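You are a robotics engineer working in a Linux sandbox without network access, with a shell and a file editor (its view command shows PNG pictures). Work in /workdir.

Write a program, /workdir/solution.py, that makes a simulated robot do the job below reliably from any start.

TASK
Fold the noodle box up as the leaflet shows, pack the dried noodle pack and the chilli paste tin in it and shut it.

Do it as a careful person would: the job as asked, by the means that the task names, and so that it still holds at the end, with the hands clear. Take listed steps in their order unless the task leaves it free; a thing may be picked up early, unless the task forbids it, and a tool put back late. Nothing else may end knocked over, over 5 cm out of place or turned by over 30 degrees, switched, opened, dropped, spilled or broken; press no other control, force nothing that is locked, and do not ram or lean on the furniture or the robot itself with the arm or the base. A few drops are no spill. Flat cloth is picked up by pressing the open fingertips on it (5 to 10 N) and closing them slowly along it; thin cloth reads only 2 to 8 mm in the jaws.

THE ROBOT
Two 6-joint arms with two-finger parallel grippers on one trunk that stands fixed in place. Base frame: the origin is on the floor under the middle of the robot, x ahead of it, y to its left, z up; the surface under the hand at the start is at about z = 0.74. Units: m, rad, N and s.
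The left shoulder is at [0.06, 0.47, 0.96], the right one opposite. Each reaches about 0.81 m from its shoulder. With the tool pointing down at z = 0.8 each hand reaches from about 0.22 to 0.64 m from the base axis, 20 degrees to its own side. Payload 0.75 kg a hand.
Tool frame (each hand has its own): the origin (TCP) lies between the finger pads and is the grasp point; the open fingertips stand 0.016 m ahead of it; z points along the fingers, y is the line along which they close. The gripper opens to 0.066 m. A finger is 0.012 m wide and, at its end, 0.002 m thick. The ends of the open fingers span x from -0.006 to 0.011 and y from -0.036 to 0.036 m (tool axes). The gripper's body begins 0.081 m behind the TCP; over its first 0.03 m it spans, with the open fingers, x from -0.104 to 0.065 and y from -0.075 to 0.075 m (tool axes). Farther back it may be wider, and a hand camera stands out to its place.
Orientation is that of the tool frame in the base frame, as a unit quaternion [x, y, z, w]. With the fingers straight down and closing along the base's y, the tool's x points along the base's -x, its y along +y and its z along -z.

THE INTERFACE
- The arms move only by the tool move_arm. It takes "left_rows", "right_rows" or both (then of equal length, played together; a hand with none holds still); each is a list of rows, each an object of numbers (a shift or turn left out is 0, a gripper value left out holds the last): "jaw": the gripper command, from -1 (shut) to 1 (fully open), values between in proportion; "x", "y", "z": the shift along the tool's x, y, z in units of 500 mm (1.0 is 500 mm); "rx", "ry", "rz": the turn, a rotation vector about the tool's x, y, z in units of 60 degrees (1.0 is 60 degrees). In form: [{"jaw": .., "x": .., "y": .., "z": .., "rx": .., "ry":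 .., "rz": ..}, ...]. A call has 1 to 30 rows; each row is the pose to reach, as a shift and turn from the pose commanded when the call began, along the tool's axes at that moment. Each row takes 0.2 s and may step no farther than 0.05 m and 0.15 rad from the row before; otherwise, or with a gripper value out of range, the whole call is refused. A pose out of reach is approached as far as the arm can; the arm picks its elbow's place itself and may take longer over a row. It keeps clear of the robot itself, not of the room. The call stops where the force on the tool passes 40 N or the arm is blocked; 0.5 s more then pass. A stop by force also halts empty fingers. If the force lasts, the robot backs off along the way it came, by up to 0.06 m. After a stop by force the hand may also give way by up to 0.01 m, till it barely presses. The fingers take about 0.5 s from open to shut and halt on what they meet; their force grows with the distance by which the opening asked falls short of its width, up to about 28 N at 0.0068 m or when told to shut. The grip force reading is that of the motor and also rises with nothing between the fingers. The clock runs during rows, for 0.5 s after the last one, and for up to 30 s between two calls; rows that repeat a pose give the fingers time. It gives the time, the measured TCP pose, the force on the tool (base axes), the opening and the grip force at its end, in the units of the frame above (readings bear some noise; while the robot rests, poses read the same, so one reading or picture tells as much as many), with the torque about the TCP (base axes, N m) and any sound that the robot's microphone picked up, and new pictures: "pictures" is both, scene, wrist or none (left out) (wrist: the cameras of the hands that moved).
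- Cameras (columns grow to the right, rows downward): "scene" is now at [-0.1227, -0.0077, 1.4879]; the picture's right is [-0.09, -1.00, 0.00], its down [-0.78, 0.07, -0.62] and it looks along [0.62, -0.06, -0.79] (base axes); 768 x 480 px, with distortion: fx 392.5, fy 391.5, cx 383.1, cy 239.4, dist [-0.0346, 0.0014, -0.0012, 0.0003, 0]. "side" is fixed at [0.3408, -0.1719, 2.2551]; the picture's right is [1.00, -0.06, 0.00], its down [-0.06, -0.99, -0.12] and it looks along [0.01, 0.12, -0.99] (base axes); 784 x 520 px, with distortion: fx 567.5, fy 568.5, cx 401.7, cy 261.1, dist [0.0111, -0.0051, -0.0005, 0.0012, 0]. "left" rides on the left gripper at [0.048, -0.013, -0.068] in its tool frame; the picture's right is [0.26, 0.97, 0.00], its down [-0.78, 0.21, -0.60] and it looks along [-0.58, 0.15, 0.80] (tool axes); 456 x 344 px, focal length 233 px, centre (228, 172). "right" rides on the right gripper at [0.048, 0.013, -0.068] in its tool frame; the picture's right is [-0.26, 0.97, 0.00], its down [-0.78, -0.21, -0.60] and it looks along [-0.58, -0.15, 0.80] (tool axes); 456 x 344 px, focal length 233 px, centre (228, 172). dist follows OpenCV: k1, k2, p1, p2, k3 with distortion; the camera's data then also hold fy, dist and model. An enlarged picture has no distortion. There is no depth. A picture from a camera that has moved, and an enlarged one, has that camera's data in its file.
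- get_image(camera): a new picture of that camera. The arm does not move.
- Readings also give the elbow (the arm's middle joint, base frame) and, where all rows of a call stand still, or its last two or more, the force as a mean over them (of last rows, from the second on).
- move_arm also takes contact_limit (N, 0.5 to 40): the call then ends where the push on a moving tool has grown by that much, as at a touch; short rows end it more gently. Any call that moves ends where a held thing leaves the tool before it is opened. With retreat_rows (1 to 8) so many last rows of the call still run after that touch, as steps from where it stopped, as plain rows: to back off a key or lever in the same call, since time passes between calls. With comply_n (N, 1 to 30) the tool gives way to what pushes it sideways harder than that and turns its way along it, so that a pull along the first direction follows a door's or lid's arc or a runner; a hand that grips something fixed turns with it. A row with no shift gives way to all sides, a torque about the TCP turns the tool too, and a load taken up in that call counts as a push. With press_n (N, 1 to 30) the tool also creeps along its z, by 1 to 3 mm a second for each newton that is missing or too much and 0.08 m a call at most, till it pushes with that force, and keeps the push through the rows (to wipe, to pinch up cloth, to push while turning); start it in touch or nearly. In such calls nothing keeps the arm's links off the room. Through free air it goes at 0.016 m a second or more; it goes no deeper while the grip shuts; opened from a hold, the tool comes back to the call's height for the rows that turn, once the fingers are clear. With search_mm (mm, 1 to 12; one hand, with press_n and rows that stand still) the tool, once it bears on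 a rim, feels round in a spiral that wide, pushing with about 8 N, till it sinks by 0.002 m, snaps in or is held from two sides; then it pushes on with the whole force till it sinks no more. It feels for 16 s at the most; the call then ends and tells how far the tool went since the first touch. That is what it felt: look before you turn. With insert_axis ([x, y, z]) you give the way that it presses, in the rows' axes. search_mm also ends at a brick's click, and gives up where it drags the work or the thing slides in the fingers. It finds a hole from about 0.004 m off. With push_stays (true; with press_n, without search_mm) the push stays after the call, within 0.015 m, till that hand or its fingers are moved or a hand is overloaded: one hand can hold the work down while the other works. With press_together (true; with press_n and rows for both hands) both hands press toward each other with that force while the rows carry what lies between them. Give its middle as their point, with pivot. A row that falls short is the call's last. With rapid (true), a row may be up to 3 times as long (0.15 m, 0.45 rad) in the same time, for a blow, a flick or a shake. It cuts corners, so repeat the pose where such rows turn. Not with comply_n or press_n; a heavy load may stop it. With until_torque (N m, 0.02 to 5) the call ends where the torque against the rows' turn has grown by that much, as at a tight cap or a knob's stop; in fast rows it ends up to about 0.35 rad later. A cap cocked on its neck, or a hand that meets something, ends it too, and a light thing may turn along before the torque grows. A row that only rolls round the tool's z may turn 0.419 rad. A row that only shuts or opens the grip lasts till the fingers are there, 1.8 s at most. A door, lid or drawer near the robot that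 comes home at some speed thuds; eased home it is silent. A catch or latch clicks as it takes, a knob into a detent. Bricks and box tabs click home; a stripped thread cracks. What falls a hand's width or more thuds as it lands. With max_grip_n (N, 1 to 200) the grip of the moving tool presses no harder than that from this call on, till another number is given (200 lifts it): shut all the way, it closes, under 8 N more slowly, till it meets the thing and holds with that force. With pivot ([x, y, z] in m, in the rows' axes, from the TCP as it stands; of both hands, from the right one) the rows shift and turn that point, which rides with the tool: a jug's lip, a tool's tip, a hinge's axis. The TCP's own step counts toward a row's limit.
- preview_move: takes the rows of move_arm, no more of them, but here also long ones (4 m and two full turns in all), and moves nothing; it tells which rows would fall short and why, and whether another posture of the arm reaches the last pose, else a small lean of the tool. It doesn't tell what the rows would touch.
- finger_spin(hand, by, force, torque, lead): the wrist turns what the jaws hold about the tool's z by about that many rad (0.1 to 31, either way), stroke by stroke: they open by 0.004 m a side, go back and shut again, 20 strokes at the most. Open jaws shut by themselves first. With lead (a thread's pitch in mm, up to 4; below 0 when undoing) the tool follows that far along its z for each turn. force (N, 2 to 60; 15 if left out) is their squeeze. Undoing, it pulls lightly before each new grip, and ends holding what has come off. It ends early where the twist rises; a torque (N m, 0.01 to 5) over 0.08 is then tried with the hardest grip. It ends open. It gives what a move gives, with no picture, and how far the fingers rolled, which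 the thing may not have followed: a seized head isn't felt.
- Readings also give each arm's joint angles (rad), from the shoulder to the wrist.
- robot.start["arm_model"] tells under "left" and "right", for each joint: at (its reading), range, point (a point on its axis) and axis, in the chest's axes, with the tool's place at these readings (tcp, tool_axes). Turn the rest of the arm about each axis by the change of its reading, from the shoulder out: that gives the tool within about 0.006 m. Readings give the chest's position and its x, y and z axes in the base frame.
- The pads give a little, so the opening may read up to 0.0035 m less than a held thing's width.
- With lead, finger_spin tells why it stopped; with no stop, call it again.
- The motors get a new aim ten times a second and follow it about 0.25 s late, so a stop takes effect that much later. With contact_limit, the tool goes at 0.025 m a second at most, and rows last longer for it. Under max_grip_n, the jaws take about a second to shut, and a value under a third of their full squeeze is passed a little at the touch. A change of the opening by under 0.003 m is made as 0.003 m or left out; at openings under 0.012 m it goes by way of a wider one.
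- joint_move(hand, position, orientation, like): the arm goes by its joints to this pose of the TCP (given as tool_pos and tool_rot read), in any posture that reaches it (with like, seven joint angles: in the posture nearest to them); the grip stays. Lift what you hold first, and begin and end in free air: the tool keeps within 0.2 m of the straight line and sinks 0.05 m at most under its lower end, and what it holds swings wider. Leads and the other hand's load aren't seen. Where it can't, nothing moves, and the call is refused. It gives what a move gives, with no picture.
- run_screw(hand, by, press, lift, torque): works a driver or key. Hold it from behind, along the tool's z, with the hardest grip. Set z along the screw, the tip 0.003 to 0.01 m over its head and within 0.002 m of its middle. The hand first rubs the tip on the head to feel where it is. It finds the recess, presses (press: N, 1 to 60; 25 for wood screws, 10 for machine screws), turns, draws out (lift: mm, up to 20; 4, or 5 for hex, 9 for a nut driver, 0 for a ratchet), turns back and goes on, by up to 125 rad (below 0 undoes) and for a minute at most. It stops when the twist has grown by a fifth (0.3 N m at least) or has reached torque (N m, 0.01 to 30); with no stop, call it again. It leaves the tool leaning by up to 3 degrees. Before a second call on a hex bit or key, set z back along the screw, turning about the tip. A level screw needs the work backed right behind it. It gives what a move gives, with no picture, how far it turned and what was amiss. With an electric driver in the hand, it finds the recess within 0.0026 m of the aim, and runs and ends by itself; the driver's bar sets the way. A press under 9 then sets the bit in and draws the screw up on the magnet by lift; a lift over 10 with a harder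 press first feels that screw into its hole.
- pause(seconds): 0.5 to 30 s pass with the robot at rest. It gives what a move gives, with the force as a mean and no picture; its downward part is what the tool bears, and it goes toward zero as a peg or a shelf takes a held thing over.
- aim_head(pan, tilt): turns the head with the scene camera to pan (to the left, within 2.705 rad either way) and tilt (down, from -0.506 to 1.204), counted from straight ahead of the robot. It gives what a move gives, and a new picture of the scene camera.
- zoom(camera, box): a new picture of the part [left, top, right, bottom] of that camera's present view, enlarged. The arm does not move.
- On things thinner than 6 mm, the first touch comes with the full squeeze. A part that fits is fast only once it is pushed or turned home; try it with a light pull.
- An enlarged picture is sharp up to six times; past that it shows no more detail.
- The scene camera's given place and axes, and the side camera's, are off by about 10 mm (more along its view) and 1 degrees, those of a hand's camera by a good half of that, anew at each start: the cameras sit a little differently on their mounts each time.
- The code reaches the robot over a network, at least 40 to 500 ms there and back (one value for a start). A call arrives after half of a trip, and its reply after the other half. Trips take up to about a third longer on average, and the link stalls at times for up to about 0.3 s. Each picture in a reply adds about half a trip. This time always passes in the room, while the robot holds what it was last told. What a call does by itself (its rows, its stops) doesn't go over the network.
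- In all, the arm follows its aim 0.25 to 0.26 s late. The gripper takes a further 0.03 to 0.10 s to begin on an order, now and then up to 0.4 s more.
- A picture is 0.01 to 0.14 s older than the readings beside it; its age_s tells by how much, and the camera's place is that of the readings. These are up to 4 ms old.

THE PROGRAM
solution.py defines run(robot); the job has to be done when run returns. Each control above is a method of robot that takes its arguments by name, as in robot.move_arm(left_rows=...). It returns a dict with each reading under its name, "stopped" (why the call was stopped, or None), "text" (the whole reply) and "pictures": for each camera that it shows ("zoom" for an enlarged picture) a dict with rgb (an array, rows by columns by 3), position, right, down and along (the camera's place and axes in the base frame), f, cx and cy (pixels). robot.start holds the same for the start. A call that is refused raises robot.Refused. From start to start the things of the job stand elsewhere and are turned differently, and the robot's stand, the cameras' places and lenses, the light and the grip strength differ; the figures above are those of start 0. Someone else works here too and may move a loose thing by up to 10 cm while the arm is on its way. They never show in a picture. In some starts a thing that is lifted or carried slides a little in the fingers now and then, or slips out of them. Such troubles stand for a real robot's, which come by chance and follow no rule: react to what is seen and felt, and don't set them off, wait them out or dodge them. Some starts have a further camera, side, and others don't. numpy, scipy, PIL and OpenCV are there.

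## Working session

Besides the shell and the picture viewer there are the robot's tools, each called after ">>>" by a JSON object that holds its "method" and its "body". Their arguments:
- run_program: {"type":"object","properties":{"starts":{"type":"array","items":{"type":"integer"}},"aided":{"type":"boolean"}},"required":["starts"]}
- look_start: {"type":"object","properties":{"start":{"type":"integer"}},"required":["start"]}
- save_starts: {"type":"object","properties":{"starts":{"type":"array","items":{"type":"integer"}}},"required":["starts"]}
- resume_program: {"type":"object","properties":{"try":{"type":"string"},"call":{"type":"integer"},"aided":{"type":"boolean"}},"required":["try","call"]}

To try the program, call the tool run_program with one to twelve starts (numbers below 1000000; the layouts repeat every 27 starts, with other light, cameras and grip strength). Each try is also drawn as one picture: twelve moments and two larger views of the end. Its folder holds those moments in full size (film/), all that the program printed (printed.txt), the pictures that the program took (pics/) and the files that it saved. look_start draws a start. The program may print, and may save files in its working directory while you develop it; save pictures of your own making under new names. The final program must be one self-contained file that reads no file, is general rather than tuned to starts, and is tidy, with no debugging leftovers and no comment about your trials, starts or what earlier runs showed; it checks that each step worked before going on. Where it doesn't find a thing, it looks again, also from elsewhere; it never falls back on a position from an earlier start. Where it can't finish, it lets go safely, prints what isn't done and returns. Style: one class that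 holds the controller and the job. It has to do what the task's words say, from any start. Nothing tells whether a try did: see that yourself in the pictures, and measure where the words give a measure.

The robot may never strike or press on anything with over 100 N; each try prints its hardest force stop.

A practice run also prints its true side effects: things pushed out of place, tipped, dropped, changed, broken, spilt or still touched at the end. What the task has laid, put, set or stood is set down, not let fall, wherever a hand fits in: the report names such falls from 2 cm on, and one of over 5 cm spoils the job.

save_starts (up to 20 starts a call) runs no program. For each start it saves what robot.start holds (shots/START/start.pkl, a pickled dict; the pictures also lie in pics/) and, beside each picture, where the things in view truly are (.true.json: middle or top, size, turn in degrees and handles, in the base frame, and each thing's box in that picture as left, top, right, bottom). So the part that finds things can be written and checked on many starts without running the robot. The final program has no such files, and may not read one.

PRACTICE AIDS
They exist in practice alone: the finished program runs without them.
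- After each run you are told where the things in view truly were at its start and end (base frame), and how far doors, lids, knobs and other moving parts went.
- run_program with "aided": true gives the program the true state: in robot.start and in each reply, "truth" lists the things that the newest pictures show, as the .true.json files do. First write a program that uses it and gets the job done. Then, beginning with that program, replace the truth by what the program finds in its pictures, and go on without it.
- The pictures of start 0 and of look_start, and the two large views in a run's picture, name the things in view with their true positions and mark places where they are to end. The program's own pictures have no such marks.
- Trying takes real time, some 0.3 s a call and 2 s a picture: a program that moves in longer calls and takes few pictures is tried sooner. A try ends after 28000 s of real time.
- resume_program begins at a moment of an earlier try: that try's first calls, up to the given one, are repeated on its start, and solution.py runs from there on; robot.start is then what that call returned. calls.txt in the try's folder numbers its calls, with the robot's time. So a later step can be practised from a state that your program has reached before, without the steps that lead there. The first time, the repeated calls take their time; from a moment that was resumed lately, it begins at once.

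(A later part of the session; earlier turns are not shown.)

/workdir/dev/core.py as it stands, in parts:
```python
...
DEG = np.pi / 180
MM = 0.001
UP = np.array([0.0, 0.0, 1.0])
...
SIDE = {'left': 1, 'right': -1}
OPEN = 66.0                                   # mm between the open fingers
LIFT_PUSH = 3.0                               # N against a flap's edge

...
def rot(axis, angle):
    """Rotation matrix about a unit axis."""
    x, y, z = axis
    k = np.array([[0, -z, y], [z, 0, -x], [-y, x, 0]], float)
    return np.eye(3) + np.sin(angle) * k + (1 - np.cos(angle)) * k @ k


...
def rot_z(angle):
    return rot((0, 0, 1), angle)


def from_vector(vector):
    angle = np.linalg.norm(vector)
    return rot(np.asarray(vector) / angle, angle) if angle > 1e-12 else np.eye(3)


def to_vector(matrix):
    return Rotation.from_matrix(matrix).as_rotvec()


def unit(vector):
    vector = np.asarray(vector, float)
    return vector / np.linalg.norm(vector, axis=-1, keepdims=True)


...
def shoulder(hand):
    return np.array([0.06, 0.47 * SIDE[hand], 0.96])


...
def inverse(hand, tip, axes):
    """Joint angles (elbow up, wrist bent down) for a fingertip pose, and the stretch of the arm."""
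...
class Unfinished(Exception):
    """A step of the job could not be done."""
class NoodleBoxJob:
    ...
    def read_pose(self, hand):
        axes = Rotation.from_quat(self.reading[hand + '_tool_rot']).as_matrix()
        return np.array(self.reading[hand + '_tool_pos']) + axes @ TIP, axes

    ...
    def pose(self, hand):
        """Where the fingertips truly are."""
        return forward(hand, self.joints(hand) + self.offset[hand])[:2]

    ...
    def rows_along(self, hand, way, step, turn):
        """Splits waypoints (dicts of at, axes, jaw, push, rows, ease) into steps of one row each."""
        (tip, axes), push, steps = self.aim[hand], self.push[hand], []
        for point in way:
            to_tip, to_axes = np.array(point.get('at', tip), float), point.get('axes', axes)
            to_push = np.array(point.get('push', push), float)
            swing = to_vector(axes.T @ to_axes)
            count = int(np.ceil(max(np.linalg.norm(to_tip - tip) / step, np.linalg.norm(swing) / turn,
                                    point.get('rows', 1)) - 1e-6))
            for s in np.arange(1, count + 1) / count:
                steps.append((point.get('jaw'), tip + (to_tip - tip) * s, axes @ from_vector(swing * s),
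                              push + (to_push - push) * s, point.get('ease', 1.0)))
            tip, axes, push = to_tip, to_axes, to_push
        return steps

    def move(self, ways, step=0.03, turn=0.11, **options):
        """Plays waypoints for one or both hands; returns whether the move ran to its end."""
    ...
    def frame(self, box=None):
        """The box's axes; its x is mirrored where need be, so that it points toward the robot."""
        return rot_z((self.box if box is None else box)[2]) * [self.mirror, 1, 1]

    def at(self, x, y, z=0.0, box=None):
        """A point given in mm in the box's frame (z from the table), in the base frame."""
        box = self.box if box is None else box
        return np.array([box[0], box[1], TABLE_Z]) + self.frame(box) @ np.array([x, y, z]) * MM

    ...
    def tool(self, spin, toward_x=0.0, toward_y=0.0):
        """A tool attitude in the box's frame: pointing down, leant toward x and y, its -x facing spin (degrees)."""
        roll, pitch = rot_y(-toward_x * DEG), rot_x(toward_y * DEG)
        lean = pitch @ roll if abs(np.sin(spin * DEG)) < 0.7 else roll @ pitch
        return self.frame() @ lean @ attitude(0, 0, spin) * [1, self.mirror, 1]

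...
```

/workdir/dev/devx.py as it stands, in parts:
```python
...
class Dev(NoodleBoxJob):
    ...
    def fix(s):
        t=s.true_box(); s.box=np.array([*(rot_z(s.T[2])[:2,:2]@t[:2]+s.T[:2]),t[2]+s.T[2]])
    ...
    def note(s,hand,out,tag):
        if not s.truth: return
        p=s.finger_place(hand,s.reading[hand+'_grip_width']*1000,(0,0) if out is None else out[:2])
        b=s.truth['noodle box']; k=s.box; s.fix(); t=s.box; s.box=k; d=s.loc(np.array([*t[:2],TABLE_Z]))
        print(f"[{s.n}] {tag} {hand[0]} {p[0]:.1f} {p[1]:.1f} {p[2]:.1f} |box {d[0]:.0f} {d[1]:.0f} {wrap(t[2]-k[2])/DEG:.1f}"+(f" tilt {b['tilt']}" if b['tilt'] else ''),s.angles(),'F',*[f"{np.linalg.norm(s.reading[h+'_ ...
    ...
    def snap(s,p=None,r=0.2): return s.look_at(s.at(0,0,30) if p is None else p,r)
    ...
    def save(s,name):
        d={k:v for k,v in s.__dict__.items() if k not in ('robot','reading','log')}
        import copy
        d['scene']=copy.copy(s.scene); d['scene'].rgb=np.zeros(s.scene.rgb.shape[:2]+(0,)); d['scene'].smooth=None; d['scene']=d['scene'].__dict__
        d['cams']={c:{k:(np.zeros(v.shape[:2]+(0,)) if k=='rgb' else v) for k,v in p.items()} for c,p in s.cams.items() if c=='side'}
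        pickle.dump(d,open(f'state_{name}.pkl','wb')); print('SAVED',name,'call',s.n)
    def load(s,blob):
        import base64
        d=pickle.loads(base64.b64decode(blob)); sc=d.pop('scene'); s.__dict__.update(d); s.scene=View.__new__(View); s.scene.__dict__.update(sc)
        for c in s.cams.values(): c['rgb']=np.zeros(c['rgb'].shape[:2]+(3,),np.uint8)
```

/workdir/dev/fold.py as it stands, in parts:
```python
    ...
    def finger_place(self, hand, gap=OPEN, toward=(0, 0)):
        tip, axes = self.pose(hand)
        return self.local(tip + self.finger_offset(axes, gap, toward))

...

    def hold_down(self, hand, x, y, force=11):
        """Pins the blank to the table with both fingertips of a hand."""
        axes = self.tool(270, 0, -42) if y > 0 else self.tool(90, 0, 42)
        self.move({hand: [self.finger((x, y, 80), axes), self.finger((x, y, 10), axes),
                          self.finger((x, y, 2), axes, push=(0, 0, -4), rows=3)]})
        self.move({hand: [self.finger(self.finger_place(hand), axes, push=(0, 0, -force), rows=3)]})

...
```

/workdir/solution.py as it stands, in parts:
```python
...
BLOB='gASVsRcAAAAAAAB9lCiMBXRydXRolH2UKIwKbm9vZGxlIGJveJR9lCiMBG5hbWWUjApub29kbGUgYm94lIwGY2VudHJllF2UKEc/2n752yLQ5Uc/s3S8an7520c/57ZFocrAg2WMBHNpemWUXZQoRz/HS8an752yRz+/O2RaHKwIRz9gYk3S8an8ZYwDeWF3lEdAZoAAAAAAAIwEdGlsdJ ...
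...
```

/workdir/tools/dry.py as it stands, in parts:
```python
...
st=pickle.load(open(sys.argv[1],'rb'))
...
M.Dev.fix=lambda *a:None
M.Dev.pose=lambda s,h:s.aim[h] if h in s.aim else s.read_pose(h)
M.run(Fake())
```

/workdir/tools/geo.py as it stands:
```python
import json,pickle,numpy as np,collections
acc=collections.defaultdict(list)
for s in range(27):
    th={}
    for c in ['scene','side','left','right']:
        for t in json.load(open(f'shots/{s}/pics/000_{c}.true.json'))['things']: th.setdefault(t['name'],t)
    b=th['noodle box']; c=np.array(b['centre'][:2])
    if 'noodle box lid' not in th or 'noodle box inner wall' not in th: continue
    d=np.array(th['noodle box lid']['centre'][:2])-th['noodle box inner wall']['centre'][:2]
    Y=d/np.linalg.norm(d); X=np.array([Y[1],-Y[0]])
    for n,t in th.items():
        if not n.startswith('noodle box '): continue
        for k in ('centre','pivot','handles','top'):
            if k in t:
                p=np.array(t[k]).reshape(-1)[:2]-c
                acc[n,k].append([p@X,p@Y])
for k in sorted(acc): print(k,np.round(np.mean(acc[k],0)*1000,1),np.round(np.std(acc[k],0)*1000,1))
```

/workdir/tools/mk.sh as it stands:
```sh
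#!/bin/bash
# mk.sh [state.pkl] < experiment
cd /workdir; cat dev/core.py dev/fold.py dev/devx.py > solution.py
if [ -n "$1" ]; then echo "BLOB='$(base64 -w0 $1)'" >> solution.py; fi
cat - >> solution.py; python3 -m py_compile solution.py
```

View /workdir/tmp/sheet.jpg

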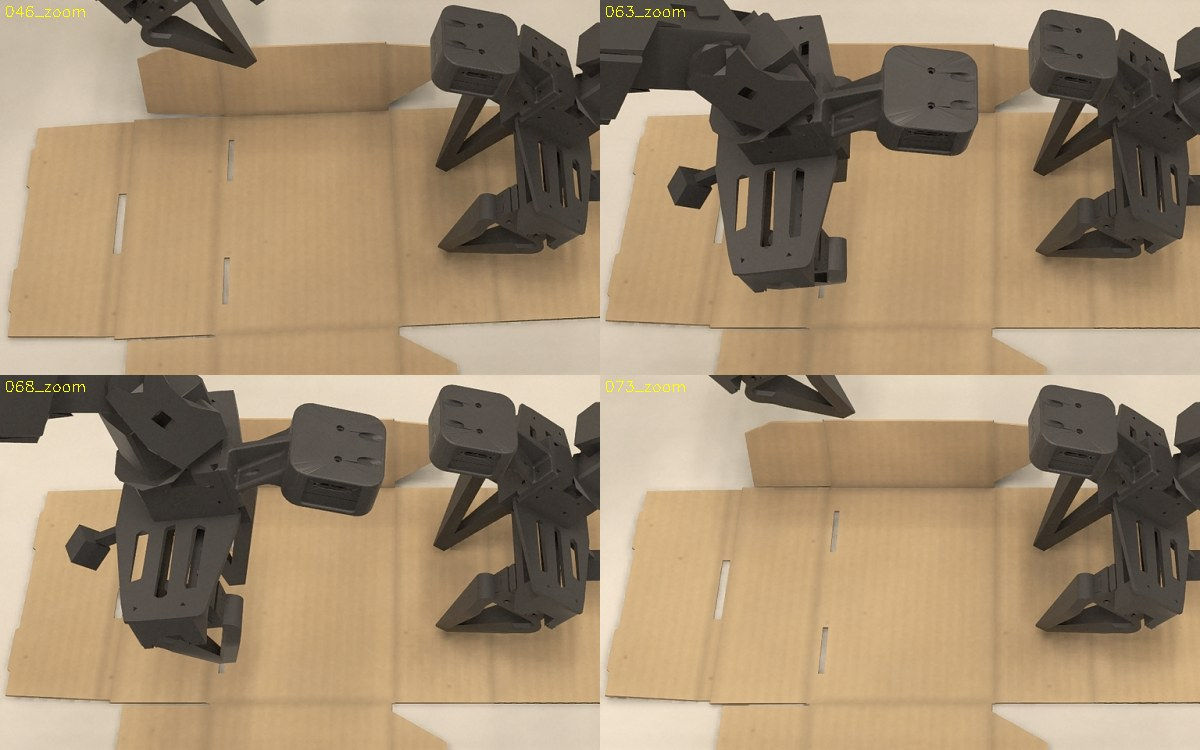

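```bash
cd /workdir && python3 - <<'E'
s=open('dev/fold.py').read()
a=s.index('    def hold_down')
new='''    def hold_down(self, hand, x, y, force=13):
        """Pins the blank to the table with both fingertips of a hand."""
        axes = self.tool(270, 0, -42) if y > 0 else self.tool(90, 0, 42)
        self.move({hand: [self.finger((x, y, 80), axes), self.finger((x, y, 10), axes),
                          self.finger((x, y, 2), axes, push=(0, 0, -4), rows=3)]})
        self.move({hand: [self.finger(self.finger_place(hand), axes, push=(0, 0, -force), rows=3, ease=0)]})

    def let_up(self, hand):
        tip = self.pose(hand)[0]
        self.move({hand: [dict(at=tip, push=[0, 0, -1], rows=3), dict(at=tip + 0.01 * UP, push=[0, 0, 0], rows=2),
                          dict(at=tip + 0.1 * UP)]})

    def lift_flap(self, hand, edge, out, axes, length, bite=28):
        """Raises a flat flap's edge by a finger pad's friction till the crease takes a set, then wedges it up.

        The soft waist joint alone makes the push, which keeps the finger level.
        Returns the point of the crease behind the finger, as the hand finds it."""
        edge, out = np.array([*edge, 0.0]), np.array([*out, 0.0])
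        sweep = self.frame().T @ np.cross(UP, self.at(*edge) - shoulder(hand))
        waist = -np.sign(sweep @ out) * LIFT_LEAD * MM / np.linalg.norm(sweep)
        before = edge + 7 * sweep / (sweep @ out)

        def finger(point, push=0.0, **more):
            way, turn = self.finger(point, axes, toward=out[:2], **more), rot_z(push * waist)
            return dict(way, at=shoulder(hand) + turn @ (way['at'] - shoulder(hand)), axes=turn @ axes)

        def arc(height):
            return height * UP + (np.sqrt(length ** 2 - height ** 2) - length) * out

        def nip():
            self.move({hand: [finger(before + 10 * UP), finger(before + 4 * UP, rows=2), finger(before - 3 * UP, rows=4)]})
            table = self.finger_place(hand, toward=out[:2])[2]
            self.note(hand, out, 'land')
            self.move({hand: [finger(edge - 3 * UP, 1, rows=5, ease=0), finger(edge - 2 * UP, 1, rows=6, ease=0.17)]})
            self.move({hand: [finger(edge + (table + 4) * UP, 1, rows=22)]})
            self.note(hand, out, 'off')
            return table

        for _ in range(5):
            floor = nip()
            self.move({hand: [finger(edge + (floor + 3) * UP, rows=6), finger(before + (floor + 4) * UP, rows=2)]})
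            floor = nip()
            self.move({hand: [finger(edge + floor * UP + arc(h), 1, rows=2) for h in np.linspace(7, bite, 8)]})
            held_back = (self.pose(hand)[0] - self.aim[hand][0]) @ self.frame() @ unit(before - edge) / MM
            self.note(hand, out, f'up {held_back:.1f}')
            if held_back > 0.25 * LIFT_LEAD:
                break
            self.move({hand: [finger(before + (bite + 5) * UP)]})
        else:
            raise Unfinished('a flap could not be lifted')
        now = self.finger_place(hand, toward=out[:2])
        met = now - arc(np.clip(now[2] - floor, 0, bite + 5))
        edge = edge + 0.6 * ((met - edge) @ out) * out + (floor - 1) * UP
        self.move({hand: [finger(edge + arc(0.6 * bite), 0.5, rows=3), finger(edge + 9 * UP + 3 * out, rows=3),
                          finger(edge + 2 * UP + 8 * out, rows=3)]})
        self.note(hand, out, 'again')
        heights = np.linspace(3, 0.62 * length, 7)
        self.move({hand: [finger(edge + 2 * UP, 0.6, rows=4)] + [finger(edge + arc(h), 0.6, rows=2) for h in heights]})
        self.note(hand, out, 'high')
        return edge - length * out

    def fold_over(self, hand, crease, out, axes, radius, to_angle):
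        """Carries a lifted flap on round its crease to an angle and follows it back as it springs up."""
        out = np.array([*out, 0.0])

        def finger(angle, reach=radius):
            point = crease + reach * (np.cos(angle * DEG) * out + np.sin(angle * DEG) * UP)
            return self.finger(point + 3 * UP * max(angle - 90, 0) / 90, axes, toward=out[:2], rows=2)

        over = [finger(a) for a in np.linspace(70, to_angle, 8)]
        self.move({hand: over + [dict(rows=2)]})
        self.note(hand, out, 'over')
        self.move({hand: over[::-1] + [finger(70, radius + 45)]})
        self.note(hand, out, 'back')

    def raise_side(self, side):
        hand = self.front_hand
        axes = self.tool(90, -9 * side, 12 if side > 0 else 38)
        self.move({hand: [self.finger((161 * side, -30, 90), axes, toward=(side, 0))]})
        crease = self.lift_flap(hand, (153 * side, -30), (side, 0), axes, 62)
        self.fold_over(hand, crease, (side, 0), axes, 46, 168)

    def within_reach(self, hand, tip, axes, reach=0.572):
        """An attitude leant outward as far as need be for the arm to reach this point without straightening."""
        across = unit(np.cross(tip - shoulder(hand), UP))
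        for lean in np.arange(0, 40) * DEG:
            if inverse(hand, tip, rot(across, lean) @ axes)[1] < reach:
                break
        return rot(across, lean) @ axes

    def fold_ear(self, side, end, wall=80):
        """Pinches an ear from above and turns it round its crease, past square, so that it stays folded in."""
        hand = self.front_hand if end < 0 else self.back_hand
        radius, furthest = (29, 160) if end < 0 else (22, 150)

        def pinch(angle, gap=0, z=44, aside=0.0, **more):
            tip = self.at(side * (91 + aside - radius * np.sin(angle * DEG)),
                          end * (58.8 + radius * np.cos(angle * DEG)), z)
            axes = self.within_reach(hand, tip, self.tool(180 + end * side * (angle - 90)))
            return dict(at=tip, axes=axes, jaw=2 * gap / OPEN - 1, **more)

        aside = 44 / np.tan(wall * DEG)
        self.move({hand: [pinch(0, 44, 100, aside + 2), pinch(0, 44, aside=aside + 2, rows=4),
                          pinch(0, aside=aside, rows=4)]})
        self.note(hand, None, 'pinched')
        self.move({hand: [pinch(0, rows=2)] + [pinch(a) for a in np.linspace(0, furthest, 14)[1:]]})
        self.note(hand, None, 'turned')
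        self.move({hand: [pinch(a) for a in np.linspace(furthest, 85, 7)[1:]] +
                   [pinch(85, 24, rows=4), pinch(85, 24, 100, rows=4)]})
        self.note(hand, None, 'ear')
'''
open('dev/fold.py','w').write(s[:a]+new)
s=open('dev/core.py').read()
s=s.replace("LIFT_PUSH = 3.0                               # N against a flap's edge","LIFT_LEAD = 26.0                              # mm that the soft arm aims beyond a flap's edge")
open('dev/core.py','w').write(s)
s=open('tools/dry.py').read()
s=s.replace("M.Dev.pose=lambda s,h:s.aim[h] if h in s.aim else s.read_pose(h)","M.Dev.pose=lambda s,h:s.aim[h] if h in s.aim else s.read_pose(h)\nM.LIFT_LEAD=-1e-6")
open('tools/dry.py','w').write(s)
E
cat > tmp/e.py <<'E'
def run(robot):
    s=Dev(robot); s.load(BLOB); s.fix()
    A,B=s.front_hand,s.back_hand
    s.hold_down(B,0,92); s.st('hold'); s.fix()
    for side in (-1,1):
        s.raise_side(side); s.st('side'); s.fix()
    s.snap(); s.save('sides')
    for side in (1,-1):
        s.fold_ear(side,-1); s.st('ear'); s.fix(); s.snap()
    s.save('fears')
E
tools/mk.sh runs/024_start6/state_placed.pkl < tmp/e.py;  python3 tools/dry.py runs/024_start6/state_placed.pkl 2>&1 | tail
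```

```text
!! 44 ['raise_side', 'fold_over'] arms: 14 d405/d405
!! 46 ['fold_ear'] left: q6 3.01
!! 48 ['fold_ear'] arms: 13 d405/d405
```

```bash
cd /workdir && python3 - <<'E'
s=open('dev/core.py').read()
old=s[s.index("            swing = to_vector(axes.T @ to_axes)\n"):s.index("            tip, axes, push = to_tip, to_axes, to_push")]
new='''            roll = inverse(hand, to_tip, to_axes)[0][5] - inverse(hand, tip, axes)[0][5]
            roll *= -SIDE[hand] * (abs(roll) > 1.5)          # a long roll goes the way that the wrist allows
            swing = to_vector(axes.T @ to_axes @ rot_z(-roll))
            count = int(np.ceil(max(np.linalg.norm(to_tip - tip) / step, np.linalg.norm(swing + roll * UP) / turn,
                                    point.get('rows', 1)) - 1e-6))
            for s in np.arange(1, count + 1) / count:
                steps.append((point.get('jaw'), tip + (to_tip - tip) * s, axes @ from_vector(swing * s) @ rot_z(roll * s),
                              push + (to_push - push) * s, point.get('ease', 1.0)))
'''
s=s.replace(old,new)
open('dev/core.py','w').write(s)
E
tools/mk.sh runs/024_start6/state_placed.pkl < tmp/e.py;  python3 tools/dry.py runs/024_start6/state_placed.pkl 2>&1 | tail
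```

```text
!! 44 ['raise_side', 'fold_over'] arms: 14 d405/d405
!! 48 ['fold_ear'] arms: 13 d405/d405
```

>>> {"method": "resume_program", "body": {"try": "024_start6", "call": 17, "aided": true}}

```text
start 6: the program crashed; ended at 231 s after 61 calls; force stops 0; side effects: noodle box back is still touched; picture: runs/026_start6/film.png
truly, at the start (base frame, m): noodle box middle [0.42, -0.045, 0.741], turned 170.0 degrees; dried noodle pack middle [0.367, 0.402, 0.749], turned 80.0 degrees; noodle box inside top [0.419, -0.047, 0.742], turned 170.0 degrees; chilli paste tin middle [0.459, -0.44, 0.748], turned -48.0 degrees; noodle box right front ear middle [0.314, 0.061, 0.741], turned to -0.0 degrees (shut 90.0, open 0.0); noodle box lid middle [0.389, -0.226, 0.741], turned to 0.0 degrees (shut 90.0, open 0.0); noodle box front wall middle [0.435, 0.046, 0.741], turned to -0.0 degrees (shut 90.0, open 0.0); noodle box wall top middle [0.441, 0.081, 0.741], turned to -0.0 degrees (shut 90.0, open 0.0); noodle box inner wall middle [0.447, 0.115, 0.741], turned to -0.0 degrees (shut 90.0, open 0.0); noodle box right side middle [0.299, -0.024, 0.741], turned to 0.0 degrees (shut 90.0, open 0.0); noodle box lid tongue middle [0.377, -0.296, 0.741], turned to 0.0 degrees (shut 90.0, open 0.0); noodle box back wall middle [0.404, -0.137, 0.741], turned to -0.0 degrees (shut 90.0, open 0.0); noodle box right back ear middle [0.28, -0.097, 0.741], turned to 0.0 degrees (shut 90.0, open 0.0); noodle box left back ear middle [0.535, -0.14, 0.741], turned to 0.0 degrees (shut 90.0, open 0.0); noodle box left front ear middle [0.554, 0.02, 0.741], turned to -0.0 degrees (shut 90.0, open 0.0); noodle box left side middle [0.54, -0.065, 0.741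], turned to 0.0 degrees (shut 90.0, open 0.0)
truly, at the end (base frame, m): noodle box middle [0.427, 0.07, 0.741], turned 174.0 degrees; dried noodle pack middle [0.367, 0.402, 0.749], turned 80.0 degrees; noodle box inside top [0.427, 0.067, 0.742], turned 174.0 degrees; chilli paste tin middle [0.459, -0.44, 0.748], turned -48.0 degrees; noodle box back wall middle [0.417, -0.023, 0.741], turned to -0.0 degrees (shut 90.0, open 0.0); noodle box right side middle [0.306, 0.082, 0.741], turned to 0.1 degrees (shut 90.0, open 0.0); noodle box lid middle [0.408, -0.113, 0.741], turned to 0.1 degrees (shut 90.0, open 0.0); noodle box right front ear middle [0.315, 0.168, 0.741], turned to 0.1 degrees (shut 90.0, open 0.0); noodle box left back ear middle [0.517, -0.015, 0.778], turned to 0.1 degrees (shut 90.0, open 0.0); noodle box right back ear middle [0.291, 0.009, 0.741], turned to 1.4 degrees (shut 90.0, open 0.0); noodle box left side middle [0.524, 0.06, 0.771], turned to 78.6 degrees (shut 90.0, open 0.0); noodle box lid tongue middle [0.401, -0.184, 0.741], turned to 0.3 degrees (shut 90.0, open 0.0); noodle box front wall middle [0.437, 0.162, 0.741], turned to -0.0 degrees (shut 90.0, open 0.0); noodle box wall top middle [0.44, 0.196, 0.741], turned to 0.3 degrees (shut 90.0, open 0.0); noodle box left front ear middle [0.535, 0.145, 0.771], turned to -5.0 degrees (shut 90.0, open 0.0); noodle box inner wall middle [0.444, 0.231, 0.741], turned to -0.1 degrees (shut 90.0, open 0.0)
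truly, parts that move: noodle box right front ear turns from 90 (shut) to 0 (open) degrees: -0 at the start, -0 to 0.2 on the way, 0.1 at the end; noodle box lid turns from 90 (shut) to 0 (open) degrees: 0 at the start, 0 to 0.1 on the way, 0.1 at the end; noodle box front wall turns from 90 (shut) to 0 (open) degrees: -0 at the start, -0.2 to -0 on the way, -0 at the end; noodle box wall top turns from 90 (shut) to 0 (open) degrees: -0 at the start, -0 to 0.6 on the way, 0.3 at the end; noodle box inner wall turns from 90 (shut) to 0 (open) degrees: -0 at the start, -0.1 to -0 on the way, -0.1 at the end; noodle box right side turns from 90 (shut) to 0 (open) degrees: 0 at the start, 0 to 0.1 on the way, 0.1 at the end; noodle box lid tongue turns from 90 (shut) to 0 (open) degrees: 0 at the start, 0 to 0.4 on the way, 0.3 at the end; noodle box back wall turns from 90 (shut) to 0 (open) degrees: -0 at the start, -0.1 to 1.5 on the way, -0 at the end
-26.5 96.4 e 2.1 -0.8 0.6 F -2 0 -6 |r 3.1 91.0 5.5 e 1.5 -0.7 -0.3 F 2 0 19 |box 4 -1 1.6 S-=79 F-=-5 B+=1.5
[34] land l 162.1 -30.6 1.9 |box 0 0 -0.3 S-=79 F-=-5 B+=1.4 F 28 18
[36] off l 132.8 -44.4 5.6 |box -12 6 -5.0 S-=79 F-=-5 B+=1.4 F 8 19
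[38] land l 161.7 -30.3 2.0 |box -12 6 -5.0 S-=79 F-=-5 B+=1.4 F 28 17
[40] off l 132.7 -44.1 5.1 |box -15 7 -6.3 S-=79 F-=-5 B+=1.4 F 8 19
[41] up -0.4 l 122.7 -42.3 30.7 |box -15 7 -6.3 S-=79 F-=-5 B+=1.4 F 6 18
[43] land l 161.5 -28.7 2.0 |box -15 7 -6.3 S-=79 F-=-5 B+=1.4 F 23 17
[45] off l 133.6 -45.3 3.7 |box -16 8 -6.6 S-=79 F-=-5 B+=1.5 F 6 19
[47] land l 161.0 -26.3 1.8 |box -16 8 -6.6 S-=79 F-=-5 B+=1.5 F 18 19
[49] off l 132.3 -43.7 5.8 |box -16 8 -6.9 S-=79 F-=-5 B+=1.5 F 8 19
[50] up 0.6 l 124.2 -43.1 30.9 |box -16 8 -6.9 S-=79 F-=-5 B+=1.5 F 5 19
[52] land l 159.9 -27.2 1.9 |box -16 8 -6.9 S-=79 F-=-5 B+=1.5 F 22 18
[54] off l 131.9 -43.4 5.6 |box -16 8 -6.9 S-=79 F-=-5 B+=1.4 F 8 19
[56] land l 160.3 -27.5 1.9 |box -16 8 -6.9 S-=79 F-=-5 B+=1.4 F 21 18
[58] off l 132.9 -44.3 4.5 |box -17 8 -6.9 S-=79 F-=-5 B+=1.4 F 7 19
[59] up 0.2 l 123.4 -42.3 30.6 |box -17 8 -6.9 S-=79 F-=-5 B+=1.4 F 6 19
[61] land l 162.6 -29.1 1.8 |box -17 8 -6.9 S-=79 F-=-5 B+=1.4 F 30 18
[63] off l 131.8 -45.0 4.5 |box -17 8 -6.9 S-=79 F-=-5 B+=1.4 F 7 19
[65] land l 162.3 -29.8 1.9 |box -17 8 -6.9 S-=79 F-=-5 B+=1.4 F 27 18
[67] off l 132.9 -44.7 5.2 |box -17 8 -7.2 S-=79 F-=-5 B+=1.4 F 7 19
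[68] up 1.4 l 124.0 -41.1 30.7 |box -17 8 -7.3 S-=79 F-=-5 B+=1.4 F 6 18
[70] land l 161.2 -26.7 2.0 |box -17 8 -7.3 S-=79 F-=-5 B+=1.4 F 16 18
[72] off l 132.2 -43.8 5.4 |box -17 8 -7.3 S-=79 F-=-5 B+=1.4 F 9 18
[74] land l 163.0 -29.0 1.7 |box -17 8 -7.3 S-=79 F-=-5 B+=1.4 F 29 18
[76] off l 132.8 -45.1 4.3 |box -17 8 -7.3 S-=79 F-=-5 B+=1.4 F 8 19
[77] up 1.0 l 124.2 -42.0 30.7 |box -17 8 -7.3 S-=79 F-=-5 B+=1.4 F 6 19
Traceback (most recent call last):
  File "solution.py", line 731, in run
    s.raise_side(side); s.st('side'); s.fix()
    ~~~~~~~~~~~~^^^^^^
  File "solution.py", line 625, in raise_side
    crease = self.lift_flap(hand, (153 * side, -30), (side, 0), axes, 62)
  File "solution.py", line 595, in lift_flap
    raise Unfinished('a flap could not be lifted')
<run_path>.Unfinished: a flap could not be lifted
```

```bash
cd /workdir && python3 - <<'E'
s=open('dev/fold.py').read()
a=s.index('    def hold_down'); b=s.index('    def let_up')
s=s[:a]+'''    def hold_down(self, hand, x, y, gap=OPEN, force=13):
        """Pins the blank to the table with both fingertips of a hand."""
        axes = self.tool(270, 0, -42) if hand == self.back_hand else self.tool(90, 0, 42)
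        self.move({hand: [self.finger((x, y, 90), axes, gap), self.finger((x, y, 10), axes, gap),
                          self.finger((x, y, 2), axes, gap, push=(0, 0, -4), rows=3)]})
        self.move({hand: [self.finger(self.finger_place(hand), axes, gap, push=(0, 0, -force), rows=3, ease=0)]})

'''+s[b:]
a=s.index('    def lift_flap'); b=s.index('    def within_reach')
s=s[:a]+'''    def prise(self, hand, edge, out, axes, length, top):
        """Raises a flat flap's edge by a finger pad's friction, so far that its crease takes a set.

        A first nip leaves the edge a little off the table, so that the pad gets below it at the second.
        The soft waist joint alone makes the push, which keeps the finger level."""
        edge, out = np.array([*edge, 0.0]), np.array([*out, 0.0])
        sweep = self.frame().T @ np.cross(UP, self.at(*edge) - shoulder(hand))
        waist = -np.sign(sweep @ out) * LIFT_LEAD * MM / np.linalg.norm(sweep)
        before = edge + 7 * sweep / (sweep @ out)

        def finger(point, push=0.0, **more):
            way, turn = self.finger(point, axes, toward=out[:2], **more), rot_z(push * waist)
            return dict(way, at=shoulder(hand) + turn @ (way['at'] - shoulder(hand)), axes=turn @ axes)

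        def arc(height):
            return height * UP + (np.sqrt(length ** 2 - height ** 2) - length) * out

        def nip():
            self.move({hand: [finger(before + 10 * UP), finger(before + 4 * UP, rows=2), finger(before - 3 * UP, rows=4)]})
            table = self.finger_place(hand, toward=out[:2])[2]
            self.note(hand, out, 'land')
            self.move({hand: [finger(edge - 3 * UP, 1, rows=5, ease=0), finger(edge - 2 * UP, 1, rows=6, ease=0.17)]})
            self.move({hand: [finger(edge + (table + 4) * UP, 1, rows=22)]})
            self.note(hand, out, 'off')
            return edge + table * UP

        self.move({hand: [finger(before + 90 * UP)]})
        low = nip()
        self.move({hand: [finger(low + 3 * UP, rows=6), finger(low + before - edge + 4 * UP, rows=2)]})
        low = nip()
        self.move({hand: [finger(low + arc(h), 1, rows=2) for h in np.linspace(7, top, 9)]})
        held_back = (self.pose(hand)[0] - self.aim[hand][0]) @ self.frame() @ unit(before - edge) / MM
        self.note(hand, out, f'up {held_back:.1f}')
        self.move({hand: [finger(low + arc(0.7 * top), 0.3, rows=4), finger(low + 0.5 * top * UP + 12 * out, rows=4),
                          finger(low + 90 * UP + 12 * out)]})
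        self.note(hand, out, 'left')
        return held_back > 0.25 * LIFT_LEAD

    def fold_over(self, hand, crease, out, axes, length, to_angle):
        """Gets a finger under a prised flap, carries it round its crease to an angle and follows it back."""
        crease, out = np.array([*crease, 1.0]), np.array([*out, 0.0])

        def finger(angle, reach, **more):
            point = crease + reach * (np.cos(angle * DEG) * out + np.sin(angle * DEG) * UP)
            return self.finger(point + 3 * UP * max(angle - 90, 0) / 90, axes, toward=out[:2], **more)

        radius = length - 17
        up = [finger(a, np.interp(a, (5, 60), (length - 12, radius)), rows=2) for a in np.linspace(5, 60, 6)]
        over = [finger(a, radius, rows=2) for a in np.linspace(72, to_angle, 8)]
        outside = finger(4, length + 14)
        self.move({hand: [dict(outside, at=outside['at'] + 0.085 * UP), outside, dict(rows=2)]})
        self.move({hand: up})
        self.note(hand, out, 'high')
        self.move({hand: over + [dict(rows=2)]})
        self.note(hand, out, 'over')
        self.move({hand: over[::-1] + [finger(70, radius + 45)]})
        self.note(hand, out, 'back')

    def side_attitude(self, side):
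        return self.tool(90, -9 * side, 12 if side > 0 else 38)

'''+s[b:]
open('dev/fold.py','w').write(s)
s=open('dev/core.py').read()
s=s.replace("LIFT_LEAD = 26.0","LIFT_LEAD = 22.0")
open('dev/core.py','w').write(s)
E
cat > tmp/e.py <<'E'
def run(robot):
    s=Dev(robot); s.load(BLOB); s.fix()
    A,B=s.front_hand,s.back_hand
    s.move({A:[s.finger((161,-30,100),s.side_attitude(1),toward=(1,0))]})
    s.hold_down(B,0,-25,20); s.st('hold'); s.fix()
    for side in (1,-1):
        if side<0:
            s.move({A:[s.finger((100,-170,120),s.side_attitude(1)),s.finger((-100,-170,120),s.side_attitude(-1))]})
        for k in range(3):
            ok=s.prise(A,(153*side,-30),(side,0),s.side_attitude(side),62,32); s.fix()
            if ok or s.now('side+' if side>0 else 'side-')>8: break
    s.let_up(B); s.hold_down(B,0,92); s.fix(); s.save('prised')
    for side in (-1,1):
        s.fold_over(A,(91*side,-30),(side,0),s.side_attitude(side),62,168); s.fix()
    s.snap(); s.save('sides')
    for side in (1,-1):
        s.fold_ear(side,-1); s.st('ear'); s.fix(); s.snap()
    s.save('fears')
E
tools/mk.sh runs/024_start6/state_placed.pkl < tmp/e.py;  python3 tools/dry.py runs/024_start6/state_placed.pkl 2>&1 | tail
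```

```text
!! 19 ['hold_down'] arms: 15 finger/rail
!! 22 ['prise', 'nip'] arms: 16 rail/d405
!! 23 ['prise', 'nip'] arms: 11 rail/d405
!! 26 ['prise', 'nip'] arms: 16 rail/d405
!! 27 ['prise', 'nip'] arms: 11 rail/d405
!! 29 ['prise'] arms: 1 rail/d405
!! 30 ['prise'] arms: 3 rail/d405
!! 49 ['fold_over'] left plate: 11 rail
!! 51 ['fold_over'] arms: 16 d405/d405
!! 55 ['fold_ear'] arms: 13 d405/d405
```

```bash
cd /workdir && sed -i 's/hold_down(B,0,-25,20)/hold_down(B,-18,-22,20)/; s/s.finger((161,-30,100),s.side_attitude(1),toward=(1,0))/s.finger((161,-100,100),s.side_attitude(1),toward=(1,0))/' tmp/e.py && tools/mk.sh runs/024_start6/state_placed.pkl < tmp/e.py;  python3 tools/dry.py runs/024_start6/state_placed.pkl 2>&1 | tail
```

```text
!! 29 ['prise'] arms: 16 rail/d405
!! 40 ['prise'] arms: 19 finger/rail
!! 42 ['let_up'] arms: 20 finger/rail
!! 49 ['fold_over'] left plate: 11 rail
!! 51 ['fold_over'] arms: 16 d405/d405
!! 55 ['fold_ear'] arms: 13 d405/d405
```

>>> {"method": "resume_program", "body": {"try": "024_start6", "call": 17, "aided": true}}

```text
start 6: the program ran to its end; ended at 307 s after 85 calls; force stops 0; side effects: noodle box back is still touched; picture: runs/027_start6/film.png
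truly, at the start (base frame, m): noodle box middle [0.42, -0.045, 0.741], turned 170.0 degrees; dried noodle pack middle [0.367, 0.402, 0.749], turned 80.0 degrees; noodle box inside top [0.419, -0.047, 0.742], turned 170.0 degrees; chilli paste tin middle [0.459, -0.44, 0.748], turned -48.0 degrees; noodle box right front ear middle [0.314, 0.061, 0.741], turned to -0.0 degrees (shut 90.0, open 0.0); noodle box lid middle [0.389, -0.226, 0.741], turned to 0.0 degrees (shut 90.0, open 0.0); noodle box front wall middle [0.435, 0.046, 0.741], turned to -0.0 degrees (shut 90.0, open 0.0); noodle box wall top middle [0.441, 0.081, 0.741], turned to -0.0 degrees (shut 90.0, open 0.0); noodle box inner wall middle [0.447, 0.115, 0.741], turned to -0.0 degrees (shut 90.0, open 0.0); noodle box right side middle [0.299, -0.024, 0.741], turned to 0.0 degrees (shut 90.0, open 0.0); noodle box lid tongue middle [0.377, -0.296, 0.741], turned to 0.0 degrees (shut 90.0, open 0.0); noodle box back wall middle [0.404, -0.137, 0.741], turned to -0.0 degrees (shut 90.0, open 0.0); noodle box right back ear middle [0.28, -0.097, 0.741], turned to 0.0 degrees (shut 90.0, open 0.0); noodle box left back ear middle [0.535, -0.14, 0.741], turned to 0.0 degrees (shut 90.0, open 0.0); noodle box left front ear middle [0.554, 0.02, 0.741], turned to -0.0 degrees (shut 90.0, open 0.0); noodle box left side middle [0.54, -0.065, 0.741], turned to 0.0 degrees (shut 90.0, open 0.0)
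truly, at the end (base frame, m): noodle box middle [0.429, 0.07, 0.741], turned 174.0 degrees; dried noodle pack middle [0.367, 0.402, 0.749], turned 80.0 degrees; noodle box inside top [0.428, 0.067, 0.742], turned 174.0 degrees; chilli paste tin middle [0.459, -0.44, 0.748], turned -48.0 degrees; noodle box back wall middle [0.419, -0.023, 0.741], turned to 0.0 degrees (shut 90.0, open 0.0); noodle box lid middle [0.409, -0.113, 0.741], turned to 0.1 degrees (shut 90.0, open 0.0); noodle box right back ear middle [0.293, 0.009, 0.742], turned to 0.4 degrees (shut 90.0, open 0.0); noodle box left back ear middle [0.549, -0.018, 0.741], turned to 0.4 degrees (shut 90.0, open 0.0); noodle box lid tongue middle [0.402, -0.183, 0.741], turned to 0.3 degrees (shut 90.0, open 0.0); noodle box front wall middle [0.438, 0.162, 0.741], turned to -0.0 degrees (shut 90.0, open 0.0); noodle box right side middle [0.307, 0.083, 0.741], turned to 0.7 degrees (shut 90.0, open 0.0); noodle box left front ear middle [0.559, 0.143, 0.741], turned to 0.1 degrees (shut 90.0, open 0.0); noodle box left side middle [0.55, 0.058, 0.741], turned to 0.0 degrees (shut 90.0, open 0.0); noodle box wall top middle [0.442, 0.197, 0.741], turned to 0.1 degrees (shut 90.0, open 0.0); noodle box inner wall middle [0.445, 0.231, 0.741], turned to -0.1 degrees (shut 90.0, open 0.0); noodle box right front ear middle [0.317, 0.169, 0.741], turned to 0.1 degrees (shut 90.0, open 0.0)
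truly, parts that move: noodle box right front ear turns from 90 (shut) to 0 (open) degrees: -0 at the start, -0 to 0.2 on the way, 0.1 at the end; noodle box lid turns from 90 (shut) to 0 (open) degrees: 0 at the start, -0.1 to 0.1 on the way, 0.1 at the end; noodle box front wall turns from 90 (shut) to 0 (open) degrees: -0 at the start, -0 to 0.1 on the way, -0 at the end; noodle box wall top turns from 90 (shut) to 0 (open) degrees: -0 at the start, -0 to 0.6 on the way, 0.1 at the end; noodle box inner wall turns from 90 (shut) to 0 (open) degrees: -0 at the start, -0.2 to -0 on the way, -0.1 at the end; noodle box right side turns from 90 (shut) to 0 (open) degrees: 0 at the start, 0 to 2.8 on the way, 0.7 at the end; noodle box lid tongue turns from 90 (shut) to 0 (open) degrees: 0 at the start, 0 to 0.4 on the way, 0.3 at the end; noodle box back wall turns from 90 (shut) to 0 (open) degrees: -0 at the start, -0.1 to 0.1 on the way, 0 at the end
ar as the arm can: row 3 (row 3: joint 2 at its end (1 is at the shoulder); short by 0.009 m and 0.0 rad)
[53] land l -159.8 -42.8 24.7 |box 0 0 0.0 S+=0.8 F 4 16
[55] off l -136.2 -11.9 45.1 |box 0 0 0.0 S+=0.8 F 5 17
[57] land l -160.6 -42.7 25.4 |box 0 0 0.0 S+=0.8 F 4 16
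[59] off l -137.8 -13.6 45.8 |box 0 0 0.0 S+=0.8 F 14 16
[60] up 0.1 l -130.8 -12.8 75.7 |box 0 0 -0.0 S+=0.8 F 21 17
[61] left l -159.1 -32.0 144.4 |box 0 0 0.0 S+=0.8 F 2 18
[63] land l -161.3 -43.2 26.9 |box 0 0 0.0 S+=0.8 F 4 17
[65] off l -137.9 -13.1 48.1 |box 0 0 0.0 S+=0.8 F 3 17
[67] land l -158.6 -43.1 22.9 |box 0 0 0.0 S+=0.8 F 13 18
[69] off l -136.2 -13.4 41.4 |box 0 0 0.3 S+=0.8 F 5 17
[70] up -0.6 l -131.3 -11.6 72.3 |box 0 0 0.3 S+=0.8 F 21 17
   TXT 71 left hand out of reach, approached as far as the arm can: row 11 (row 11: joint 2 at its end (1 is at the shoulder); short by 0.018 m and 0.0 rad)
[71] left l -160.8 -31.3 116.7 |box 0 0 0.3 S+=0.8 F 3 17
   TXT 73 left hand out of reach, approached as far as the arm can: row 7 (row 7: joint 2 at its end (1 is at the shoulder); short by 0.004 m and 0.0 rad)
[73] land l -158.9 -43.6 6.6 |box 0 0 0.0 S+=0.8 F 9 18
[75] off l -136.2 -12.1 17.2 |box 2 0 0.0 S+=0.8 F 17 18
[77] land l -159.7 -43.4 12.1 |box 2 0 0.0 S+=0.8 F 7 19
[79] off l -136.6 -14.2 20.8 |box 2 0 0.0  F 13 18
[80] up -0.2 l -129.2 -13.4 50.4 |box 2 0 0.0  F 19 17
[81] left l -157.5 -33.0 96.6 |box 2 0 0.0  F 9 18
SAVED prised call 84
   TXT 85 left hand out of reach, approached as far as the arm can: row 4 (row 4: joint 2 at its end (1 is at the shoulder); short by 0.023 m and 0.017 rad)
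[86] high l -107.0 -32.0 70.5 |box 0 0 0.0  F 15 16
[87] over l -39.2 -31.9 46.4 |box 0 0 0.0  F 3 16
[88] back l -117.2 -32.4 122.4 |box 0 0 0.0  F 13 16
[90] high l 120.9 -28.7 75.2 |box 0 0 0.0  F 6 16
[91] over l 54.1 -30.4 48.3 |box -0 1 0.0  F 8 16
[92] back l 127.0 -28.3 121.6 |box -0 1 0.0  F 8 17
SAVED sides call 93
[95] pinched l 105.4 -87.5 78.7 |box 0 0 0.0  F 6 16
[96] turned l 87.4 -32.1 76.8 |box 0 0 0.0  F 11 17
[97] ear l 67.2 -61.8 133.4 |box 0 0 0.0  F 6 16
[97] ear |l 67.8 -61.8 133.4 e 5.6 -0.4 33.4 F -1 0 -6 |r 1.1 91.1 5.8 e 0.3 1.0 -0.2 F -0 -1 16 |box 0 0 0.0 
[99] pinched l -90.6 -89.2 76.1 |box 0 0 0.0  F 17 17
[100] turned l -76.0 -34.5 78.5 |box 0 0 0.0  F 13 16
[101] ear l -57.1 -61.9 129.9 |box 0 0 0.0  F 5 16
[101] ear |l -56.6 -61.9 129.9 e 5.5 -0.6 29.9 F -2 1 -4 |r 1.0 91.3 5.8 e 0.2 1.2 -0.2 F -1 -2 16 |box 0 0 0.0 
SAVED fears call 102
```

```bash
cd /workdir && head -32 runs/027_start6/printed.txt | cut -c1-220; python3 -c "
import pickle
s=pickle.load(open('shots/6/start.pkl','rb'))
for j in s['arm_model']['left']['joints'] if 'joints' in s['arm_model']['left'] else s['arm_model']['left']: print(j if isinstance(j,str) else (j['at'],j['range']))
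print(s['arm_model']['left'])
" | cut -c1-900
```

```text
[20] hold |l 129.7 -94.3 107.6 e 1.2 0.3 1.3 F -4 5 -2 |r -20.3 -26.0 5.4 e 0.2 -0.3 -0.2 F -3 -5 17 |box 0 -1 -0.2 
[22] land l 161.2 -26.6 2.0 |box 0 0 0.0  F 17 18
[24] off l 135.8 -43.3 7.2 |box -5 2 -1.4  F 9 17
[26] land l 161.3 -28.9 1.8 |box -5 2 -1.4  F 26 17
[28] off l 143.8 -40.2 3.6 |box -7 3 -2.0  F 8 17
[29] up 0.6 l 125.3 -40.7 34.6 |box -7 3 -2.0  F 6 17
[30] left l 167.2 -31.0 90.9 |box -7 3 -2.0  F 5 16
[32] land l 160.0 -27.0 2.1 |box 0 0 0.0  F 22 17
[34] off l 149.0 -37.3 3.4 |box -2 1 -1.3 S+=1.8 F 10 17
[36] land l 162.6 -28.4 1.9 |box -2 1 -1.3 S+=1.3 F 26 16
[38] off l 144.8 -40.9 4.4 |box -6 3 -1.9 S+=1.0 F 8 16
[39] up 0.3 l 125.3 -41.4 35.2 |box -6 3 -1.9 S+=0.9 F 5 17
[40] left l 164.0 -27.7 92.8 |box -6 3 -1.9 S+=0.8 F 4 17
[42] land l 158.6 -25.4 1.9 |box 0 0 0.0 S+=0.8 F 20 17
[44] off l 150.6 -36.1 4.5 |box -1 -0 -0.6 S+=2.8 F 8 16
[46] land l 162.3 -29.1 1.9 |box -1 -0 -0.6 S+=1.2 F 32 16
[48] off l 147.6 -41.6 2.4 |box -3 1 -1.9 S+=0.9 F 7 17
[49] up -0.7 l 125.5 -43.7 35.4 |box -3 1 -1.9 S+=0.8 F 6 17
[50] left l 164.0 -29.0 92.6 |box -3 1 -1.9 S+=0.8 F 6 16
   TXT 53 left hand out of reach, approached as far as the arm can: row 3 (row 3: joint 2 at its end (1 is at the shoulder); short by 0.009 m and 0.0 rad)
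[53] land l -159.8 -42.8 24.7 |box 0 0 0.0 S+=0.8 F 4 16
[55] off l -136.2 -11.9 45.1 |box 0 0 0.0 S+=0.8 F 5 17
[57] land l -160.6 -42.7 25.4 |box 0 0 0.0 S+=0.8 F 4 16
[59] off l -137.8 -13.6 45.8 |box 0 0 0.0 S+=0.8 F 14 16
[60] up 0.1 l -130.8 -12.8 75.7 |box 0 0 -0.0 S+=0.8 F 21 17
[61] left l -159.1 -32.0 144.4 |box 0 0 0.0 S+=0.8 F 2 18
[63] land l -161.3 -43.2 26.9 |box 0 0 0.0 S+=0.8 F 4 17
[65] off l -137.9 -13.1 48.1 |box 0 0 0.0 S+=0.8 F 3 17
[67] land l -158.6 -43.1 22.9 |box 0 0 0.0 S+=0.8 F 13 18
[69] off l -136.2 -13.4 41.4 |box 0 0 0.3 S+=0.8 F 5 17
[70] up -0.6 l -131.3 -11.6 72.3 |box 0 0 0.3 S+=0.8 F 21 17
   TXT 71 left hand out of reach, approached as far as the arm can: row 11 (row 11: joint 2 at its end (1 is at the shoulder); short by 0.018 m and 0.0 rad)
at
range
point
axis
slides
tcp
tool_axes
{'at': [0.94352, 0.45448, 0.0, 1.14145, -0.00105, 1.56224, 0.93864], 'range': [[-3.05433, 3.05433], [-1.81514, 1.22173], [0.0, 0.0], [0.03491, 3.10669], [-3.05433, 3.05433], [-1.8326, 2.19911], [-3.05433, 3.05433]], 'point': [[0.06, 0.47, -0.048], [0.06, 0.47, 0.0], [0.06, 0.47, 0.0], [0.1687, 0.32, 0.2434], [0.2861, 0.1582, 0.2383], [0.3447, 0.0772, 0.2358], [0.3438, 0.0787, 0.1311]], 'axis': [[0.0, 0.0, -1.0], [0.8096, 0.587, 0.0], [0.0, 0.0, 0.0], [0.8096, 0.587, 0.0], [-0.5868, 0.8094, 0.0252], [0.8096, 0.5869, 0.0011], [0.0089, -0.0141, 0.9999]], 'slides': [False, False, False, False, False, False, False], 'tcp': [0.3431, 0.08, 0.0361], 'tool_axes': [[-1.0, 0.004, 0.0081], [0.0041, 0.9999, 0.014], [-0.0081, 0.0141, -0.9999]]}
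```

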